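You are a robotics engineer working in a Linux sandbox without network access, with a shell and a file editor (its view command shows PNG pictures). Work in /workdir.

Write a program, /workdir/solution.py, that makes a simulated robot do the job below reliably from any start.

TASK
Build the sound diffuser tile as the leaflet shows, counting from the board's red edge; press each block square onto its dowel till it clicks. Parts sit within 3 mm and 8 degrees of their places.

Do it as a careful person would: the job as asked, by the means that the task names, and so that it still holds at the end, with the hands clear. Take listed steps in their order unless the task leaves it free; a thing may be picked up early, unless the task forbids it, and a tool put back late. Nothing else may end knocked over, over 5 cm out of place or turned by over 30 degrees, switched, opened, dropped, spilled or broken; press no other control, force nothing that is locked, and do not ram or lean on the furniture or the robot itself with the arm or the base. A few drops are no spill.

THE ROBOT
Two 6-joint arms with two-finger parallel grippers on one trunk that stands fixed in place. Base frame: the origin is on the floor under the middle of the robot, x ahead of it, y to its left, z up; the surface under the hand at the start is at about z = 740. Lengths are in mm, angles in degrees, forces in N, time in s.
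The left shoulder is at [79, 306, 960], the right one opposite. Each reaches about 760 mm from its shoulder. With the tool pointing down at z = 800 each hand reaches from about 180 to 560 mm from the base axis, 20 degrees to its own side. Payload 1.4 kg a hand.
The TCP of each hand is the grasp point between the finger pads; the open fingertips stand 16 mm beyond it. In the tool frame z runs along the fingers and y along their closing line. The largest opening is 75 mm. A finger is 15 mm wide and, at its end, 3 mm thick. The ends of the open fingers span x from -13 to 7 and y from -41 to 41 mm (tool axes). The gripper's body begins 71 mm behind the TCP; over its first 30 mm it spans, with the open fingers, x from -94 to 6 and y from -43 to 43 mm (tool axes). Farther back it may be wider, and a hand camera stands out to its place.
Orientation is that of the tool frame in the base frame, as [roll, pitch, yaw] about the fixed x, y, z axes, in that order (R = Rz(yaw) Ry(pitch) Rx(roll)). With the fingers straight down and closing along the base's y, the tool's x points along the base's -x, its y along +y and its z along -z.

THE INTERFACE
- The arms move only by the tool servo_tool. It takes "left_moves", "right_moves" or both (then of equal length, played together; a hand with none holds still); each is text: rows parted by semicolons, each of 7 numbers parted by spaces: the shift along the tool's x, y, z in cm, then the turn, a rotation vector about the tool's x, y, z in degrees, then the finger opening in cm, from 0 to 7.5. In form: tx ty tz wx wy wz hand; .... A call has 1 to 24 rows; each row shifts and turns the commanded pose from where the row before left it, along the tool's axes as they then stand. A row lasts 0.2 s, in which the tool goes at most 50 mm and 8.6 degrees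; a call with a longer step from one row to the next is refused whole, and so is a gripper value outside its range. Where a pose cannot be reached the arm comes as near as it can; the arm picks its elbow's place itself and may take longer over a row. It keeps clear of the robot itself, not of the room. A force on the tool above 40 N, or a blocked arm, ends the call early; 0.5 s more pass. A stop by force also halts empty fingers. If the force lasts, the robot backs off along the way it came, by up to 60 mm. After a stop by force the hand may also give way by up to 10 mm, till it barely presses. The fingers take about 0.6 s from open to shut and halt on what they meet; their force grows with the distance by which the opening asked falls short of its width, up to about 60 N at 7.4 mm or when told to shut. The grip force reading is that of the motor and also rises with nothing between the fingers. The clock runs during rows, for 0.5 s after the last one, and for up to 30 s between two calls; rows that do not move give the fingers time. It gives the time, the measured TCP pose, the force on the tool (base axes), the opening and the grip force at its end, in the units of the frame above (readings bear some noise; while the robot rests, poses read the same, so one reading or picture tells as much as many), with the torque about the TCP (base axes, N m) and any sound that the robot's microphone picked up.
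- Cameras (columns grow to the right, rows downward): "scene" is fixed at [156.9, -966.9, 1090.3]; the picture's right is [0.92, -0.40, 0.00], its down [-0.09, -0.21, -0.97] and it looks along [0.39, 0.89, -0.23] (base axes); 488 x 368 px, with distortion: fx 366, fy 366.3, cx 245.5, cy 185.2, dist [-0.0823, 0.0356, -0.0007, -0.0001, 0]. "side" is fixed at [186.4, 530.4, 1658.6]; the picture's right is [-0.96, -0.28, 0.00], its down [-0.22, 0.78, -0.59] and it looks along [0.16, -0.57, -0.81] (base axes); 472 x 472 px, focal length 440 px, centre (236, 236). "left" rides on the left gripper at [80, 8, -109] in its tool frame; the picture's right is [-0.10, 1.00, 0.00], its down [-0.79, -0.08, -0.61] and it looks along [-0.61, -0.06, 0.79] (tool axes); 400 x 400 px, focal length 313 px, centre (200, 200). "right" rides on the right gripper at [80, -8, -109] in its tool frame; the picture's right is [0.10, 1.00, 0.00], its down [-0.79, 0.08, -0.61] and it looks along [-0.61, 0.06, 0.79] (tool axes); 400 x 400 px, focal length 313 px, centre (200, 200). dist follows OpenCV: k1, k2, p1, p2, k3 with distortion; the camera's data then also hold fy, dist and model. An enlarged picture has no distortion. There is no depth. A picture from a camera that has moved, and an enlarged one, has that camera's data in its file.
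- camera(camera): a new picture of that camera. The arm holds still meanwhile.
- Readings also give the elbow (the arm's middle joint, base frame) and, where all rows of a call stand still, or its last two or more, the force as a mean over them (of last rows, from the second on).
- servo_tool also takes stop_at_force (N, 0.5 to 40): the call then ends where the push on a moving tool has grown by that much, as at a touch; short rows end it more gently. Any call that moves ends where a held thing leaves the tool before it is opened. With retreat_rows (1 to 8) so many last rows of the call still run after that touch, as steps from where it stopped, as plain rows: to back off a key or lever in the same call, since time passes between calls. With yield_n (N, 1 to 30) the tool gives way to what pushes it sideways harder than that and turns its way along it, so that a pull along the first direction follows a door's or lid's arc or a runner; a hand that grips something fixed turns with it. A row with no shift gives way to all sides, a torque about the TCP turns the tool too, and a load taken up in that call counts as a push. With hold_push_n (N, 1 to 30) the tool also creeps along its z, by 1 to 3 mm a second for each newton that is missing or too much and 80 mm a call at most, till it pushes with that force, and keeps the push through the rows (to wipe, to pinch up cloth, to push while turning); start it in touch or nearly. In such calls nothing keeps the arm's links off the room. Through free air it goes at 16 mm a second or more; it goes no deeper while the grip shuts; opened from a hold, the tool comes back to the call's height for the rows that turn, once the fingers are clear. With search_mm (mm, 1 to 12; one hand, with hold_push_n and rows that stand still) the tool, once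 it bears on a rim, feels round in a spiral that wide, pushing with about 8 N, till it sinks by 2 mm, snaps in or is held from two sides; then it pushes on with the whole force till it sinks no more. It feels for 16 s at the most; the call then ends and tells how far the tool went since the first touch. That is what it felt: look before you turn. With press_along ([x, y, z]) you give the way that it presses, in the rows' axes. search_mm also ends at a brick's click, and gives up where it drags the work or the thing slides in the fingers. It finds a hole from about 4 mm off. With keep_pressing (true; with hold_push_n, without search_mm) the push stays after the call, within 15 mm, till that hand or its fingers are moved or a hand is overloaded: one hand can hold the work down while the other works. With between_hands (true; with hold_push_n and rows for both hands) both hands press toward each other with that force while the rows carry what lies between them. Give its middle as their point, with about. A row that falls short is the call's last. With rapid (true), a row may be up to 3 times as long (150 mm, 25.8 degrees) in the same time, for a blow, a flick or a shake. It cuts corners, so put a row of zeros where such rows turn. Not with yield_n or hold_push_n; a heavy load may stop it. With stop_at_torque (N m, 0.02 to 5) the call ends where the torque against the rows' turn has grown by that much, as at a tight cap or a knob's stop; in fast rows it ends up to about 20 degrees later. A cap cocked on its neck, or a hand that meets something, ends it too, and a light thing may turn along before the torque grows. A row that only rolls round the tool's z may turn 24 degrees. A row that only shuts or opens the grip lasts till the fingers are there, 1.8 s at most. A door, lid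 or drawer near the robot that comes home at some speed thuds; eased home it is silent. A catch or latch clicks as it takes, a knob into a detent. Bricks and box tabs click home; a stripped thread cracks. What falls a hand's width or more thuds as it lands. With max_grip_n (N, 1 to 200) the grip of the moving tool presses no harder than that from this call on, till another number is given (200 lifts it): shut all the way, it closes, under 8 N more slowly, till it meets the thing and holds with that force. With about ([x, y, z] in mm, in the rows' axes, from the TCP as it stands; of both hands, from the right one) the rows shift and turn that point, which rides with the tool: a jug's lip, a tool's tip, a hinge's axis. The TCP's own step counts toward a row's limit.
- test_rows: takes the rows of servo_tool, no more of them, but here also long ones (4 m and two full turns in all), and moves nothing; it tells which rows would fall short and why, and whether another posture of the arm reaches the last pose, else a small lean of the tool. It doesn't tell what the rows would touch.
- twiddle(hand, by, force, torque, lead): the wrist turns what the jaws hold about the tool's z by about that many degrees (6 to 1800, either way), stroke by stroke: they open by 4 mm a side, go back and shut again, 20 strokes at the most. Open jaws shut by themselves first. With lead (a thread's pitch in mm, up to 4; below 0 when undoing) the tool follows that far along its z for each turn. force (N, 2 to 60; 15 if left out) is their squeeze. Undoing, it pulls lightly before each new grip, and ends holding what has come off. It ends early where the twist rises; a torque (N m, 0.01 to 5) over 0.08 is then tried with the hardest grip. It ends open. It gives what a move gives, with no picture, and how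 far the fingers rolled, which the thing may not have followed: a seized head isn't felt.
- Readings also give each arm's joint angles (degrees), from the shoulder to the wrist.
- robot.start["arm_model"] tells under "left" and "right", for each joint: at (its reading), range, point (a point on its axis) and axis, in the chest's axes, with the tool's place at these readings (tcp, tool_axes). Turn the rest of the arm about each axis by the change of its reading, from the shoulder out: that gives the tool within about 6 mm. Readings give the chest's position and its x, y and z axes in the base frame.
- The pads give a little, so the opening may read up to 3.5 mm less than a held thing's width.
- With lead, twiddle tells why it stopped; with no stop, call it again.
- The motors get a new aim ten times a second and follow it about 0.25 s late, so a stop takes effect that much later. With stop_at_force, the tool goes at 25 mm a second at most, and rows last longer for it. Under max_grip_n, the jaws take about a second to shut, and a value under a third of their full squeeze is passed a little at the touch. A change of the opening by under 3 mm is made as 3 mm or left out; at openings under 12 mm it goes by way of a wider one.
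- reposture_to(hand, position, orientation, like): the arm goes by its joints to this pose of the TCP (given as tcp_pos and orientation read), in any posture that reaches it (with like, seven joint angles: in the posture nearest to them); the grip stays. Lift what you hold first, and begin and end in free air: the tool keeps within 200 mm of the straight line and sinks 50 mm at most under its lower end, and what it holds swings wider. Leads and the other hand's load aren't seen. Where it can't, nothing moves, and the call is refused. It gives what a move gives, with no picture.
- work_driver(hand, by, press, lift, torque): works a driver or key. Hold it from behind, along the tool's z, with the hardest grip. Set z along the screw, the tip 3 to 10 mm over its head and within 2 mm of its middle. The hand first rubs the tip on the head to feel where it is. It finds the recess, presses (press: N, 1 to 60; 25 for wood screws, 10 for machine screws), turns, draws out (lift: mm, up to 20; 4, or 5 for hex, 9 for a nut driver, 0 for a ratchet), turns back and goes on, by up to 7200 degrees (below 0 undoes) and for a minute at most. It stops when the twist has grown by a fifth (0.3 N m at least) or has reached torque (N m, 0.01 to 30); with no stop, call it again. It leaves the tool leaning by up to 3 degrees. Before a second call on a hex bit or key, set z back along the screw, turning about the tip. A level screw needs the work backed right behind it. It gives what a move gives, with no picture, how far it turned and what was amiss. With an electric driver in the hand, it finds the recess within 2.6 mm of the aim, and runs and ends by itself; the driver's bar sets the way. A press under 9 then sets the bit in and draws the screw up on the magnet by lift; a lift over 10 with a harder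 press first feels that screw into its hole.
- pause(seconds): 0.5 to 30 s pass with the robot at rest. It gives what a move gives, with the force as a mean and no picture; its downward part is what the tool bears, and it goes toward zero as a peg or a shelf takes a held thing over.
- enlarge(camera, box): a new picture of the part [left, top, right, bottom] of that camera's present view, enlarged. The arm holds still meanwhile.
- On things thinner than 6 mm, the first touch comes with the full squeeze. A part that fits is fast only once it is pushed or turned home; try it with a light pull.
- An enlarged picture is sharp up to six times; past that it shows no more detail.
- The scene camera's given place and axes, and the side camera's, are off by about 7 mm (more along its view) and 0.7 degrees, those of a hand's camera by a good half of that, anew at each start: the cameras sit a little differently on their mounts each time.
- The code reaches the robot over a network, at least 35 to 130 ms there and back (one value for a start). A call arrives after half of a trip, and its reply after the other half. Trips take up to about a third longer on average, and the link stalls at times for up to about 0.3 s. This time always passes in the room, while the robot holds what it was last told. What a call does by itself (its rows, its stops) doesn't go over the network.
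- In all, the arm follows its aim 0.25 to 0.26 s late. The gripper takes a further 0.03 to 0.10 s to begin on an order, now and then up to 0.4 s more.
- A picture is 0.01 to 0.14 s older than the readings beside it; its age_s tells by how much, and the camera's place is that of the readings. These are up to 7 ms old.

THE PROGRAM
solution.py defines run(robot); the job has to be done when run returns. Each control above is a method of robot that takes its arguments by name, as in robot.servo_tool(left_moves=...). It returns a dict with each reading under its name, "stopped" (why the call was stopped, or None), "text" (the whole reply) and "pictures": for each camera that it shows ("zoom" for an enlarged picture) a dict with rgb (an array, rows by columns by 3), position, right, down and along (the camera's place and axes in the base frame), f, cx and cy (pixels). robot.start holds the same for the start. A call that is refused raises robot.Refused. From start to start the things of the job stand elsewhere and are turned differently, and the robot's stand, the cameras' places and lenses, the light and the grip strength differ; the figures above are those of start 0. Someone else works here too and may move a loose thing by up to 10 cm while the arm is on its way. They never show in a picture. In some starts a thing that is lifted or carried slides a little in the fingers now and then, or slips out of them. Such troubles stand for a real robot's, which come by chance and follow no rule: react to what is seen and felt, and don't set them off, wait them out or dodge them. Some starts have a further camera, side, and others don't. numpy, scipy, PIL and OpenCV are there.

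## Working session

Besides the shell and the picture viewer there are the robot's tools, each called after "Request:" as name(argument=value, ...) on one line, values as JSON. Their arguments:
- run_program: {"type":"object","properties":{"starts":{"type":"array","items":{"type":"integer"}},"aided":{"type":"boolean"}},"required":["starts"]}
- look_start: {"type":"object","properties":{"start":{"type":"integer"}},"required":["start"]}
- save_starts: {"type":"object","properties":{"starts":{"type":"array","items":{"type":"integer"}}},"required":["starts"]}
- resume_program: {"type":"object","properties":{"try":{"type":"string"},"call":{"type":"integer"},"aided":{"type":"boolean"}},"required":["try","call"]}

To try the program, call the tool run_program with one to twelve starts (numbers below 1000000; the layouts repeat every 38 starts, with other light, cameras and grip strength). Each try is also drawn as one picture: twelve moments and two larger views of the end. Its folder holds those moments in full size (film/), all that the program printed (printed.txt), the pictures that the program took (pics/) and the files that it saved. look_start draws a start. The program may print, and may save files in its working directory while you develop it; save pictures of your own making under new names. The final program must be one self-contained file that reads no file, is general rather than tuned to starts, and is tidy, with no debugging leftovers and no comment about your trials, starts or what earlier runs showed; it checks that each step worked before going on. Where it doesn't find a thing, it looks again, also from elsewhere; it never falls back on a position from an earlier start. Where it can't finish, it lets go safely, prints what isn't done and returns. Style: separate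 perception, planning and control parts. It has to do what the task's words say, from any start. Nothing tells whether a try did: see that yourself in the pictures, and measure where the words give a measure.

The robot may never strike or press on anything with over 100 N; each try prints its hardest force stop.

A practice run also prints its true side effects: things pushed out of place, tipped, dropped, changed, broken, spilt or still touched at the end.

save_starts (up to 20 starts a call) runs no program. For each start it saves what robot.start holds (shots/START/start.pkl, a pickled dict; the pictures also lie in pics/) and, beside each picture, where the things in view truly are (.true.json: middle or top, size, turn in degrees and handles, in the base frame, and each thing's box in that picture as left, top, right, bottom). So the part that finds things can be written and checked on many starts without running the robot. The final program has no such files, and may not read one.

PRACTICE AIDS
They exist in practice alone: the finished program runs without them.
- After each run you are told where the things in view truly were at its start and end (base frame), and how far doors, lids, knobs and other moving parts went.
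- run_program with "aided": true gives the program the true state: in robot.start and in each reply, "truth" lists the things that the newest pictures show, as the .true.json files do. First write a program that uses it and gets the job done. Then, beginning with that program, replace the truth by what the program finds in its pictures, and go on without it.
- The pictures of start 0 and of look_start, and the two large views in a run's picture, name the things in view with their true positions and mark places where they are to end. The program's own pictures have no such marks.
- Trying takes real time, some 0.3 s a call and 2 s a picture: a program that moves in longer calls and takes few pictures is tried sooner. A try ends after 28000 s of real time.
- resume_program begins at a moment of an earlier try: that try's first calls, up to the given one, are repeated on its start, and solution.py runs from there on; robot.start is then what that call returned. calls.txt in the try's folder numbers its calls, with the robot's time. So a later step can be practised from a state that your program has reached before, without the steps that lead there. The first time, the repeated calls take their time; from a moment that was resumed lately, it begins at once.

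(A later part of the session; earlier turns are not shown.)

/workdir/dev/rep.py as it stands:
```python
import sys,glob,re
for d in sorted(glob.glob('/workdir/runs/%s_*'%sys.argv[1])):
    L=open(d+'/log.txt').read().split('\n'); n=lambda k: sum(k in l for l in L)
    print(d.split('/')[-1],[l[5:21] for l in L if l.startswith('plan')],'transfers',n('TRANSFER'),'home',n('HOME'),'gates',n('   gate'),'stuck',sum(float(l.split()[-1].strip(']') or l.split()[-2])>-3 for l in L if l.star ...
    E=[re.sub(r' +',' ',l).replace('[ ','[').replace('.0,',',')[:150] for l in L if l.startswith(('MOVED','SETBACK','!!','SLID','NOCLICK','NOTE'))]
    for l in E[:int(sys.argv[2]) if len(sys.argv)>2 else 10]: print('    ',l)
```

```bash
cd /workdir; python3 dev/rep.py 028 8
```

```text
028_start76 ['pbgobgopo-pbgobg'] transfers 20 home 15 gates 25 stuck 2 thread 15 0 press 15 doubt 12
     SLID 70 254 [0.2 -3.2 2.6] [0.1 -0.1 -1.3]
     !! 319 602.5 None ["right hand out of reach, approached as far as the arm can: row 1 (row 1: the arm can't take that pose from this posture; short by 
     NOTE load 330 17 [0.3 -0.2 -0.4 0.2 0.3 0.5]
     NOTE final left Sighting(area=np.float64(29637.0), colour=np.float64(0.9567474527196829), marks=np.float64(410.0), edges=np.float64(0.9292682926829269
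028_start77 ['pbgobgopo-pbgobg'] transfers 21 home 15 gates 23 stuck 0 thread 15 0 press 15 doubt 6
     MOVED 105 185.0 beige block [569, 165, 755.0] 43.0 0
     SETBACK 185.0 106 the beige block isn't under the fingers
     SETBACK 192.9 112 the beige block isn't where it was
     NOTE hole beige block 1 0.62 0.99 154
     NOTE hole beige block 1 0.41 0.98 106
     NOTE hole beige block 1 0.86 1.01 179
     NOTE hole beige block 1 0.82 1.02 153
     NOTE load 204 12 [-0.7 0.2 0.7 -0.4 -0.5 -0.3]
028_start79 ['pbgobgopo-pbgobg'] transfers 16 home 15 gates 24 stuck 0 thread 20 5 press 15 doubt 6
     SLID 43 135 [-0.1 -0. -3.5] [-0.1 -3. -0.1]
     SETBACK 329.0 172 the beige block didn't go onto its dowel
     SETBACK 423.9 220 the orange block isn't under the fingers
     NOTE load 199 88 [-0.1 -0. 12.2 -1.2 -10.8 -0.1]
     SLID 78 294 [1.1 -0.3 -13.5] [-0. -7.2 0.3]
     NOTE load 273 15 [1.4 -0.5 -3.6 -0.7 -3.3 -0. ]
     SLID 118 472 [0. -0.3 3.3] [3.1 0.6 0.1]
     SLID 119 479 [0. -0.3 -2.9] [-3.1 -0.5 -0. ]
028_start84 ['pbgobgopo-pbgobg'] transfers 18 home 15 gates 29 stuck 0 thread 15 0 press 15 doubt 15
     MOVED 86 166.0 beige block [334, -218, 755.0] -35.0 0
     SETBACK 166.0 87 the beige block isn't under the fingers
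     NOTE load 91 52 [1. 0.1 -1.9 -0.7 -1.8 -0.2]
     !! 114 217.8 None ["left hand out of reach, approached as far as the arm can: row 1 (row 1: the arm can't take that pose from this posture; short by 0
     SETBACK 234.4 122 the beige block isn't where it was
     NOTE hole beige block 1 0.79 0.97 116
     NOTE hole beige block 1 0.75 0.92 98
     NOTE load 70 47 [2.1 -1.6 -1.6 -0.4 10.6 0.2]
028_start86 ['pbgobgopo-pbgobg'] transfers 15 home 15 gates 23 stuck 0 thread 15 0 press 15 doubt 18
     NOTE load 240 16 [0.3 0.1 -0.4 0.3 0. 0.2]
     NOTE load 226 22 [0.4 0.1 -0.6 -0. 0.1 -0.2]
     NOTE load 290 15 [1. 0.2 -1.5 0.1 -0.6 0.1]
     NOTE final left Sighting(area=np.float64(30114.0), colour=np.float64(0.9162615264024979), marks=np.float64(379.0), edges=np.float64(0.9050131926121372
028_start89 ['pbgobgopo-pbgobg'] transfers 15 home 15 gates 23 stuck 0 thread 19 5 press 15 doubt 3
     NOTE load 286 12 [-0.1 0. 0.1 -0. -0. -0. ]
     NOTE load 322 14 [0.1 -0. -0.5 -0.2 -0.7 -0. ]
     NOTE final left Sighting(area=np.float64(29619.0), colour=np.float64(0.907606464303833), marks=np.float64(380.0), edges=np.float64(0.9342105263157895)
028_start91 ['pbgobgopo-pbgobg'] transfers 17 home 15 gates 24 stuck 1 thread 15 0 press 15 doubt 14
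     NOTE final left Sighting(area=np.float64(30087.0), colour=np.float64(0.9554237432013434), marks=np.float64(415.0), edges=np.float64(0.8192771084337349
028_start99 ['pbgobgopo-pbgobg'] transfers 17 home 15 gates 23 stuck 0 thread 15 0 press 15 doubt 8
     !! 73 121.4 stopped in row 9 (left hand): the arm was blocked; the commanded pose is now the measured one ['stopped in row 9 (left hand): the arm was 
     !! 220 385.0 stopped in row 9 (right hand): the arm was blocked; the commanded pose is now the measured one ['stopped in row 9 (right hand): the arm w
     SLID 67 265 [7.1 -0.6 2.7] [-1.1 -0.9 -0.5]
     !! 462 841.5 stopped in row 11 (right hand): the arm was blocked; the commanded pose is now the measured one ['stopped in row 11 (right hand): the arm
     NOTE final left Sighting(area=np.float64(28395.0), colour=np.float64(0.9319066279096951), marks=np.float64(387.0), edges=np.float64(0.9509043927648578
```

```bash
cd /workdir; ls runs/028_start79; f(){ sed 's/  */ /g' | cut -c1-${1:-170}; }; grep -B38 -A12 "didn't go onto" runs/028_start79/log.txt | grep -v settle | f; echo; grep -B8 -A3 "isn't under" runs/028_start79/log.txt | f; echo == 89; grep -B4 -A1 "thread 10" runs/028_start89/log.txt | f
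```

```text
calls.txt
dump
film
film.png
log.txt
pics
printed.txt
solution.py
 destination tile 353 0.92
 sight [ 1.7 2.1 81.2] tile 227 0.92
 sight [-1.6 0. 16. ] tile 242 0.87
 thread 4.0 [-0.6 1. 2.6]
 pressed 21.0 True [-1.1, 2.4, 20.2] [ 0.9 0.5 -0.2]
 HOME
TRANSFER 228.6 122 beige block [ 460.5 -251.7] right [43.3 8. ] (3, 2) [95.1 8. ]
SLID 43 135 [-0.1 -0. -3.5] [-0.1 -3. -0.1]
 destination tile 338 0.94
 sight [ 2.4 0.8 111.5] tile 338 0.97
 sight [ 2.1 2.2 37.6] tile 316 0.93
 gate [-2.2 0. 30. ] [ 0.9 0.1 -6.9]
 sight [-0.3 2.2 17.1] tile 320 0.93
 thread 4.0 [-0.4 -3.3 10.7]
 thread 10.0 [-1.5 -1.7 9.7]
 sight [-0.2 -1.1 18.4] tile 328 0.94
 thread 4.0 [-2.5 -4.5 10.5]
 thread 10.0 [-3.3 -3.8 9.5]
 sight [ 0.2 -3.5 17.5] tile 327 0.95
 thread 4.0 [-2.6 -5.8 10.6]
 thread 10.0 [-3.4 -4.8 9.7]
 sight [ 2. -1. 19.6] tile 330 0.93
 thread 4.0 [ 1.1 -2.5 12.2]
 thread 10.0 [ 1.3 -2.5 11.1]
 sight [-2. -1. 16.] tile 336 0.93
 thread 4.0 [-1.1 -0.4 10.8]
 thread 10.0 [-1.4 -0.1 9.9]
SETBACK 329.0 172 the beige block didn't go onto its dowel
 destination tile 337 0.94
 sight [ 1.4 -2.7 111.9] tile 342 0.95
 sight [-0.2 1.9 35.8] tile 311 0.94
 gate [-2.2 0. 30. ] [ 1.6 0.6 -7.8]
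 sight [ 0.7 0.6 17.6] tile 331 0.94
 thread 4.0 [-0.9 0.8 3.2]
 pressed 21.0 True [-1.3, 1.1, 18.9] [ 1. 0.7 -0.2]
 HOME
TRANSFER 356.4 189 orange block [ 362.2 -256.7] right [54.7 15. ] (0, 3) [95. 15.]

 settle 1 [ 1.2 -0.2 -0.3]
 thread 4.0 [-0.9 -0.2 2.9]
 pressed 21.0 True [1.7, 0.5, 18.5] [-0.1 0.6 -0.2]
 HOME
TRANSFER 399.5 211 orange block [262. 171.6] left [-133.2 15. ] (2, 0) [ 5.2 15. ]
 see 60 call 215 weak orange None [262. 171.6 767.5] 3843 0.47 39 0.51 ([275.0, 173.0, 767.0], 0)
 settle 0 [ 0.2 -1.2 1.6]
 see 62 call 220 weak orange None [261.6 171.7 767.5] 9432 0.58 63 0.65 ([275.0, 173.0, 767.0], 0)
SETBACK 423.9 220 the orange block isn't under the fingers
TRANSFER 426.7 222 orange block [380.3 53.6] left [-109.1 0. ] (2, 0) [5.3 0. ]
 settle 0 [0.9 0.1 1.6]
 settle 0 [-0.9 -1.4 0.1]
== 89
 gate [ 2.2 -2.2 30. ] [-1.9 -5.9 -7.6]
 sight [-1.2 -5.2 17.8] tile 155 0.98
 settle 4 [-0.9 -1.9 -0.1]
 thread 4.0 [-0.1 -4. 11.9]
 thread 10.0 [-0.8 -4.9 11.2]
 sight [-3. -7.7 15.6] tile 164 0.98
 settle 4 [-0.3 -0.4 0.1]
 thread 4.0 [-0.2 -4.7 11.3]
 thread 10.0 [-1. -4.8 10.5]
 sight [-0.9 -7.9 16.9] tile 165 0.99
 settle 3 [-0.9 -1.2 -0.1]
 thread 4.0 [ 0. -6.4 11.5]
 thread 10.0 [-0.3 -8. 10.4]
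 sight [-1.6 -4.9 16.8] tile 156 0.97
 settle 4 [-0.3 -0.4 -0.1]
 thread 4.0 [ 0.8 -4.6 11.3]
 thread 10.0 [-0. -4.8 10.4]
NOTE load 322 14 [ 0.1 -0. -0.5 -0.2 -0.7 -0. ]
 sight [-3. -5.1 17.3] tile 155 0.97
 settle 3 [-0.2 -0.6 -0.4]
 thread 4.0 [-0.5 -1.6 6.2]
 thread 10.0 [-2. -4.9 -0. ]
 pressed 21.0 True [0.5, 0.3, 21.2] [-0.9 1.3 -0.3]
```

```bash
cd /workdir; f(){ sed 's/  */ /g' | cut -c1-${1:-170}; }; for s in 76 84 99; do echo == $s; grep -h -B3 -A2 '^!!' runs/028_start$s/log.txt | f 330; done; grep -h "SETBACK\|MOVED" runs/028_start{77,79,84}/log.txt | f
```

```text
== 76
 settle 1 [-1. -0.5 -1.6]
 thread 4.0 [-0.5 1.1 0.2]
 pressed 21.0 True [-3.1, -1.6, 19.4] [-0. 0.8 0.2]
!! 319 602.5 None ["right hand out of reach, approached as far as the arm can: row 1 (row 1: the arm can't take that pose from this posture; short by 0.0 mm and 3.0 degrees)"]
 HOME
TRANSFER 604.9 321 purple block [513.2 139. ] left [20.2 15. ] [433. 10.] [-0. 15.]
== 84
 settle 1 [-1.2 0.7 -1.1]
 thread 4.0 [-0.3 0.2 1.6]
 pressed 21.0 True [4.2, -2.0, 20.2] [ 0.9 0.6 -0.5]
!! 114 217.8 None ["left hand out of reach, approached as far as the arm can: row 1 (row 1: the arm can't take that pose from this posture; short by 0.0 mm and 3.0 degrees)"]
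 HOME
TRANSFER 220.5 116 beige block [ 301.2 -168.8] right [-36.6 8. ] (2, 3) [4. 8.]
== 99
 sight [ 1.3 1.7 15.2] tile 259 0.90
 settle 1 [ 0.5 0.4 -1. ]
 thread 4.0 [-2. -0.5 0.4]
!! 73 121.4 stopped in row 9 (left hand): the arm was blocked; the commanded pose is now the measured one ['stopped in row 9 (left hand): the arm was blocked; the commanded pose is now the measured one']
 pressed 21.0 True [2.5, -2.5, -0.1] [ 0.2 0.2 -0.6]
 HOME
--
 sight [-2.9 -0.5 14.3] tile 277 0.94
 settle 4 [-0.6 -0.9 -2.8]
 thread 4.0 [-0.7 0. 0.8]
!! 220 385.0 stopped in row 9 (right hand): the arm was blocked; the commanded pose is now the measured one ['stopped in row 9 (right hand): the arm was blocked; the commanded pose is now the measured one']
 pressed 21.0 True [-6.4, -4.4, 1.1] [ 0.5 -0.1 0.1]
 HOME
--
 sight [-0.4 -1. 15.3] tile 167 1.00
 settle 3 [-0.5 0.2 -1.3]
 thread 4.0 [-0.2 -1.1 1.5]
!! 462 841.5 stopped in row 11 (right hand): the arm was blocked; the commanded pose is now the measured one ['stopped in row 11 (right hand): the arm was blocked; the commanded pose is now the measured one']
 pressed 21.0 True [-4.7, -3.8, -0.6] [ 0.2 -0.6 -0.5]
 HOME
MOVED 105 185.0 beige block [569.0, 165.0, 755.0] 43.0 0
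SETBACK 185.0 106 the beige block isn't under the fingers
SETBACK 192.9 112 the beige block isn't where it was
SETBACK 329.0 172 the beige block didn't go onto its dowel
SETBACK 423.9 220 the orange block isn't under the fingers
MOVED 86 166.0 beige block [334.0, -218.0, 755.0] -35.0 0
SETBACK 166.0 87 the beige block isn't under the fingers
SETBACK 234.4 122 the beige block isn't where it was
SETBACK 356.4 185 the beige block has slid in the fingers
SETBACK 894.2 492 the right hand doesn't come to its aim
SETBACK 943.7 524 the right hand doesn't come to its aim
```

```bash
cd /workdir; cat dev/h.py; python3 dev/h.py 028_start79 44 54; grep -B22 -m1 "thread 10" runs/028_start89/log.txt | sed 's/  */ /g' | cut -c1-150 | head -18;  grep -A30 "TRANSFER 228.6" runs/028_start79/log.txt | grep settle
```

```text
# held block: truth vs estimate per dump.  usage: h.py RUN k0 k1
import sys,glob; sys.path.insert(0,'/workdir')
from solution import *
import solution as S
for k in range(int(sys.argv[2]),int(sys.argv[3])+1):
    f=glob.glob('/workdir/runs/%s/dump/%03d_*'%(sys.argv[1],k))
    if not f: continue
    sc,v=load_dump(f[0]); L=sc.load(v.arm)
    if not L: continue
    sc.observe(v)
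    t=truth_of(L,v); b=truth_of(sc.board,v)
    if not t or not b: print(k,'not seen'); continue
    Rb=rot_z(np.radians(b['yaw'])); P=inverse(sc.board.local)@L.pose(v.tool)
    print(k,L.kind,'true',(np.array(t['centre'])-b['centre'])@Rb,'yaw',(t['yaw']-b['yaw']+45)%90-45,'tilt',t['tilt'],'| est',P[:3,3],'tilt',np.degrees(P[:2,2]),'yaw %.1f'%((np.degrees(np.arctan2(P[1,0],P[0,0]))+45)%90-45),'board',b['centre'],b['yaw'],'w',v.opening)
44 beige true [ 21.1 -57.5 132. ] yaw 0.0 tilt 0 | est [ 20.7 -57.2 136.5] tilt [0.5 0.2] yaw 0.0 board [392.0, -94.0, 756.0] -84.0 w 37.2
45 beige true [ 19.1 -57.3  58. ] yaw 0.0 tilt 1 | est [ 18.9 -57.6  62.4] tilt [ 0.1 -0.3] yaw -0.1 board [392.0, -94.0, 756.0] -84.0 w 37.2
46 beige true [ 19.9 -59.4  37. ] yaw 0.0 tilt 1 | est [ 19.8 -59.3  42. ] tilt [-0.   0.3] yaw -0.1 board [392.0, -94.0, 756.0] -84.0 w 37.2
47 beige true [ 22.9 -59.7  38. ] yaw 0.0 tilt 1 | est [ 22.3 -59.6  43.1] tilt [-0.1  0.5] yaw -0.0 board [392.0, -94.0, 756.0] -84.0 w 37.2
48 beige true [ 24.9 -59.9  38. ] yaw 0.0 tilt 1 | est [ 25.1 -59.4  42.4] tilt [0.  0.5] yaw -0.1 board [392.0, -94.0, 756.0] -84.0 w 37.2
49 beige true [ 22.1 -57.6  40. ] yaw -1.0 tilt 1 | est [ 22.1 -57.7  44.6] tilt [-0.1  0.4] yaw -0.3 board [392.0, -94.0, 756.0] -84.0 w 37.2
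50 beige true [ 21.7 -61.6  36. ] yaw 0.0 tilt 0 | est [ 22.1 -61.6  41. ] tilt [0.8 0.6] yaw 0.3 board [392.0, -94.0, 756.0] -84.0 w 37.0
51 beige true [ 51.1 -68.7 130. ] yaw 0.0 tilt 0 | est [ 50.8 -68.3 135.3] tilt [0.6 0.5] yaw 0.2 board [392.0, -94.0, 756.0] -84.0 w 37.0
52 beige true [ 24.  -58.8 132. ] yaw 0.0 tilt 0 | est [ 23.9 -58.3 136.7] tilt [0.5 0.1] yaw -0.1 board [392.0, -94.0, 756.0] -84.0 w 37.0
53 beige true [ 18.8 -60.3  56. ] yaw 0.0 tilt 1 | est [ 18.7 -59.9  60.6] tilt [0.1 0.3] yaw 0.3 board [392.0, -94.0, 756.0] -84.0 w 37.0
54 beige true [ 21.  -58.5  38. ] yaw 0.0 tilt 0 | est [ 20.8 -58.8  42.4] tilt [ 0.3 -0.1] yaw -0.1 board [392.0, -94.0, 756.0] -84.0 w 37.0
 sight [-1.9 6.5 59.2] tile 139 0.95
 settle 3 [-1.2 -0. -1.6]
 gate [-2.2 -2.2 55. ] [ -0.2 2. -10.9]
 sight [ 0. 1.9 12.6] tile 140 0.92
 settle 2 [-0.5 0.8 -1.5]
 thread 4.0 [-1.5 1.4 1.3]
 pressed 21.0 True [-1.8, 0.7, 20.8] [1.7 0.9 0. ]
 HOME
TRANSFER 926.0 499 grey block [ 617.8 -257.8] right [17.3 40. ] (3, 3) [86.3 40. ]
 settle 0 [ 0.9 -4.3 5.5]
 settle 2 [-0.6 -1.8 -0.3]
 destination tile 240 0.92
 sight [ -1.3 -7.7 110.3] tile 104 0.99
 sight [-2.7 -7.1 86.6] tile 131 0.96
 settle 3 [-0.4 -1.4 -1.1]
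 gate [ 0. -2.2 80. ] [-1.5 -4.4 -7. ]
 sight [-2.7 -6.2 36.5] tile 148 0.97
 settle 4 [ 0.1 -0.2 -0.6]
   settle 0 [ 2.  -2.   1.1]
   settle 1 [-0.9 -0.9 -0.3]
   settle 2 [-0.4 -1.5 -0.6]
   settle 2 [-0.4 -1.1 -0.4]
   settle 0 [-0.2 -1.1  0.4]
   settle 1 [ 1.4 -0.2  0.9]
   settle 1 [ 0.3 -0.5  0.2]
   settle 1 [ 0.7 -0.3  1.2]
```

```bash
cd /workdir; f(){ sed 's/  */ /g' | cut -c1-${1:-150}; }; grep -B12 -A3 "has slid" runs/028_start84/log.txt | f; echo; grep -B12 -A8 "come to its aim" runs/028_start84/log.txt | f
```

```text
 settle 0 [-0.5 0.1 0.3]
 destination tile 200 0.81
 settle 0 [ 0.4 -0.9 0.7]
TRANSFER 326.8 170 beige block [310.5 29.2] right [ 0.2 15. ] (3, 2) [94.1 15. ]
 settle 0 [-0.9 1. 1.4]
 settle 0 [ 0.4 -0.3 1. ]
 see 54 call 181 weak purple None [414.8 48.8 780. ] 1197 0.91 16 0.38 ([423.0, 51.0, 780.0], 0)
 destination tile 346 0.86
 sight [ 0.4 -4.7 111.7] tile 352 0.84
NOTE load 70 47 [ 2.1 -1.6 -1.6 -0.4 10.6 0.2]
SLID 56 185 [ 1.5 -5.4 0.7] [-10.6 0.5 0.1]
 sight [ 2.1 -6.2 38. ] tile 312 0.86
SETBACK 356.4 185 the beige block has slid in the fingers
NOTE load 118 38 [ -0.6 1.1 6.3 0.6 -11.8 -0.1]
SLID 57 189 [-1.5 6.7 -4.8] [12.4 -1.2 -1. ]
 destination tile 359 0.84

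 gate [ -2.2 0. 105. ] [-1.3 -1.9 -9.8]
NOTE load 289 22 [-0.5 0.1 2.6 0.9 3.8 0.3]
SLID 120 474 [-0.3 1.8 -2.3] [ 3.9 0.7 -0. ]
 sight [-0.4 -5.5 81. ] tile 131 0.83
 settle 2 [ 0.8 -1.3 0.2]
 gate [-2.2 -2.2 80. ] [-0.4 -3.8 -7.5]
 see 121 call 480 weak Board [ 461.4 -113.7 750. ] 1233 0.95 16 0.38 ([471.0, -112.0, 756.0], 0)
 sight [ 0.8 -0.2 61.5] tile 153 0.81
 settle 2 [-0.9 -1.3 -0.3]
 gate [-2.2 1.2 55. ] [-3.9 -1.6 -6. ]
 sight [-3.5 2.4 49.8] tile 173 0.89
NOTE settle 6 [1. 4.4 9.7]
SETBACK 894.2 492 the right hand doesn't come to its aim
SLID 123 496 [ 0.8 -0.8 2.3] [-3.1 -0.6 1. ]
 destination tile 208 0.83
 sight [ 27.1 5.4 123.8] tile 102 0.90
 sight [ -2.9 0.2 109.1] tile 110 0.92
 settle 1 [-0. -0.8 -1.8]
 gate [ -2.2 0. 105. ] [ -1.5 -3. -12.6]
 sight [-3.9 0.6 82.8] tile 150 0.81
 settle 2 [-0.4 -1.5 0.3]
 gate [-2.2 -2.2 80. ] [ -1.2 -1.8 -10.2]
NOTE load 285 19 [-0.6 0.2 2.8 0.8 3.8 0. ]
SLID 127 510 [-0.5 1.7 -2.2] [ 3.6 0.8 -0.2]
 sight [ 0.1 -2.3 58.3] tile 148 0.90
 settle 3 [-1.5 0.2 0.5]
 gate [-2.2 1.2 55. ] [-4.7 0.1 -5. ]
 sight [-3.8 2. 50.2] tile 189 0.89
NOTE settle 6 [-0.5 4.1 10.1]
SETBACK 943.7 524 the right hand doesn't come to its aim
SLID 129 528 [ 0.1 -0.8 2. ] [-3.2 0. -0.1]
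 destination tile 207 0.82
 sight [ 35. 9.2 131.3] tile 84 0.83
 sight [ -3.1 0.5 109. ] tile 107 0.93
 settle 2 [ 0.5 0.1 -1.4]
 gate [ -2.2 0. 105. ] [-1.8 -0. -8.6]
 sight [-3.6 -0.3 81.8] tile 154 0.84
 settle 2 [-1.1 -0.7 -2.3]
```

```bash
cd /workdir; python3 dev/h.py 028_start84 117 136 | sed 's/  */ /g' | cut -c1-120; python3 dev/h.py 028_start84 54 60 | sed 's/  */ /g' | cut -c1-120;  python3 dev/h.py 028_start79 116 121 | sed 's/  */ /g' | cut -c1-120; sed -n '/^def displacement/,$p' src/2_find.py; cat dev/show.py
```

```text
117 grey true [ 98.4 11.5 174. ] yaw -1.0 tilt 8 | est [ 98. 12.6 179.4] tilt [-9.2 -0.7] yaw -0.7 board [471.0, -112.0,
118 grey true [-17.5 29.6 171. ] yaw 0.0 tilt 2 | est [-19.5 30.8 177. ] tilt [ 0.5 -1.4] yaw -0.5 board [471.0, -112.0,
119 grey true [-20.1 22.8 167. ] yaw 0.0 tilt 1 | est [-21.5 23.3 172.5] tilt [ 0.5 -0.2] yaw -0.5 board [471.0, -112.0,
120 grey true [-17.5 17.6 140. ] yaw 1.0 tilt 1 | est [-18.4 18.3 145.5] tilt [-0.4 0.8] yaw 0.5 board [471.0, -112.0, 7
121 grey true [-18.3 20.7 121. ] yaw 1.0 tilt 4 | est [-19.4 21.3 123.8] tilt [-0.1 0.4] yaw -0.2 board [471.0, -112.0, 
122 grey true [-18.6 16.7 110. ] yaw 1.0 tilt 5 | est [-20.2 17.2 112.4] tilt [1.6 0.5] yaw -0.5 board [471.0, -112.0, 7
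123 grey true [ 94.2 9.8 168. ] yaw 0.0 tilt 7 | est [ 94.3 11.1 173.2] tilt [-7.7 0.7] yaw -0.4 board [471.0, -112.0, 7
124 grey true [-19.4 41.9 180. ] yaw 0.0 tilt 4 | est [-21.7 43.7 185.8] tilt [ 0.8 -3.7] yaw -0.3 board [471.0, -112.0,
125 grey true [-17.6 16.6 166. ] yaw 1.0 tilt 1 | est [-19.3 17.6 171.4] tilt [-0.1 0.8] yaw -0.0 board [471.0, -112.0, 
126 grey true [-19.7 15.8 140. ] yaw 1.0 tilt 1 | est [-20.7 16.7 145.2] tilt [-0.7 0.8] yaw 0.5 board [471.0, -112.0, 7
127 grey true [-18.4 19.7 118. ] yaw 0.0 tilt 1 | est [-20.1 20. 122.9] tilt [0.1 0.6] yaw 0.2 board [471.0, -112.0, 756
128 grey true [-18.7 15.7 110. ] yaw 0.0 tilt 5 | est [-20.3 16.5 112.5] tilt [1.4 0.4] yaw -0.6 board [471.0, -112.0, 7
129 grey true [ 94.4 11.8 167. ] yaw 1.0 tilt 7 | est [ 94.6 12.6 172.6] tilt [-7.6 0.6] yaw -0.1 board [471.0, -112.0, 
130 grey true [-21.9 48.1 188. ] yaw 1.0 tilt 6 | est [-24.5 50.4 193.5] tilt [ 1.4 -5.4] yaw 0.0 board [471.0, -112.0, 
131 grey true [-18.6 16.7 166. ] yaw 1.0 tilt 1 | est [-20. 17.3 171.5] tilt [0.1 0.8] yaw 0.0 board [471.0, -112.0, 756
132 grey true [-17.6 16.6 139. ] yaw 0.0 tilt 1 | est [-19.2 17.1 144.4] tilt [-0.3 0.9] yaw 0.3 board [471.0, -112.0, 7
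133 grey true [-18.3 20.7 118. ] yaw 0.0 tilt 0 | est [-20.3 20.7 123.9] tilt [-0.1 0.2] yaw 0.6 board [471.0, -112.0, 7
134 grey true [-17.8 14.6 91. ] yaw 0.0 tilt 1 | est [-19.7 14.8 96. ] tilt [0.3 0.7] yaw 0.5 board [471.0, -112.0, 756.
135 grey true [-17.4 18.6 77. ] yaw 0.0 tilt 1 | est [-19.3 18.5 81.7] tilt [0.4 0.4] yaw 0.3 board [471.0, -112.0, 756.
54 beige true [ 73.4 -67.7 126. ] yaw 0.0 tilt 1 | est [ 73.2 -67.1 131.4] tilt [-1.3 -0.4] yaw 0.2 board [471.0, -112.0
55 beige true [ 25.8 -60.5 132. ] yaw -1.0 tilt 1 | est [ 25.1 -60. 136.5] tilt [-0.2 -0.1] yaw -0.2 board [471.0, -112.
56 beige true [ 19.8 -60. 52. ] yaw -1.0 tilt 3 | est [ 18.8 -59.8 62. ] tilt [0.1 0.1] yaw 0.0 board [471.0, -112.0, 75
57 beige true [ 88.3 -69. 139. ] yaw 0.0 tilt 2 | est [ 93.5 -67.1 150. ] tilt [-10.1 -0.4] yaw -0.4 board [471.0, -112.
58 beige true [ 24.8 -60.4 132. ] yaw 0.0 tilt 1 | est [ 23.6 -60.5 137. ] tilt [0.2 0.4] yaw 0.2 board [471.0, -112.0, 
59 beige true [ 19.8 -60. 57. ] yaw 0.0 tilt 1 | est [ 19.2 -59.3 61.9] tilt [-0.4 0.4] yaw 0.1 board [471.0, -112.0, 75
60 beige true [ 20.7 -62. 38. ] yaw 0.0 tilt 1 | est [ 20.4 -61.9 42.1] tilt [1.7 0.2] yaw 0.4 board [471.0, -112.0, 756
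116 grey true [-20.1 19.2 166. ] yaw 0.0 tilt 1 | est [-21.4 20.5 171.8] tilt [-0.1 0.7] yaw 0.3 board [393.0, -94.0, 75
117 grey true [-18.2 18. 139. ] yaw 0.0 tilt 1 | est [-19.6 18.8 145.5] tilt [-0.2 0.7] yaw 0.0 board [393.0, -94.0, 756
118 grey true [-20. 20.2 116. ] yaw 0.0 tilt 1 | est [-21.2 20.8 121.8] tilt [-0.2 0.6] yaw -0.2 board [393.0, -94.0, 75
119 grey true [-19.3 17.1 89. ] yaw 0.0 tilt 2 | est [-20.5 17.8 95.2] tilt [-2.7 0.1] yaw -0.1 board [393.0, -94.0, 756
120 grey true [-18.1 19. 74. ] yaw 0.0 tilt 0 | est [-18.5 19.4 80.4] tilt [-0.3 0.5] yaw 0.3 board [393.0, -94.0, 756.0
def displacement(body, first, second):
    """How far the body's corners move, at most, from one pose to another."""
    return np.linalg.norm(transform(second - first, box_corners(body.size)), axis=1).max()


def find_load(scene, view):
    """Search for the held block, which may have slid and swung between the fingers; returns its
    pose in the tool frame if that is plainly another than before, else None."""
    block, before, stride = scene.load(view.arm), scene.snapshot(), 4
    held, others = block.local, [body for body in scene.present(view) if body is not block]
    behind = render(view, others, stride)
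    colours = view.colours[::stride, ::stride]
    alike = np.array([body.colour == block.colour for body in others] + [False])[behind.body]
    gain = np.minimum(2 * colours[..., block.colour] + colours[..., TAKEN_FOR[block.colour]] - 1, ~alike)
    gain *= view.free[::stride, ::stride] / 5

    def cover(local):
        block.local = local
        return gain[render(view, [block], stride).depth < behind.depth].sum()

    def refined(local, doubt):
        scene.assign(block, view.arm, local)
        scene.doubt(block, doubt)
        sighting = scene.fit(view, ignore=others).get(block, UNSEEN)
        result = cover(block.local) + 2 * sighting.marks * (2 * sighting.edges - 1), block.local
        scene.restore(before)
        return result

    down = -view.tool[2, :3] * (1, 0, 1)
    guesses = [make_pose(GRIP_POINT, rot_y(np.radians(swing))) @ shifted(held, slide * down - GRIP_POINT)
               for slide, swing in itertools.product(range(-8, 36, 4), range(-35, 36, 5))]
    guesses = sorted(guesses, key=cover, reverse=True)[:10]
    score, local = max((refined(guess, spread(3.0, 4.0)) for guess in guesses), key=lambda match: match[0])
    better = score - refined(held, spread(0.3, 0.5))[0]
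    if better > 8: log("NOTE load %.0f %.0f" % (score, better), to_step(local @ inverse(held)) * (1, 1, 1, 57, 57, 57))  # DEV
    return local if better > 12 and displacement(block, held, local) > 2 else None


import sys,glob; sys.path.insert(0,'/workdir')
from solution import *
run=glob.glob(f'/workdir/runs/{sys.argv[1]}')[0]; ims=[]; cl='c' in sys.argv; big=2 if 'big' in sys.argv else 1
for k in sys.argv[2:]:
    if not k.isdigit(): continue
    f=glob.glob(run+'/dump/%03d_*'%int(k))[0]; sc,v=load_dump(f)
    if 'raw' not in sys.argv: S=sc.observe(v)
    im=overlay(sc,v,big); cv2.putText(im,k,(5,390*big),0,.7,(0,255,255),2); ims.append(im)
    if cl: ims.append(cv2.resize(classes(v),None,fx=big,fy=big))
sheet(ims,min(len(ims),4//big))
```

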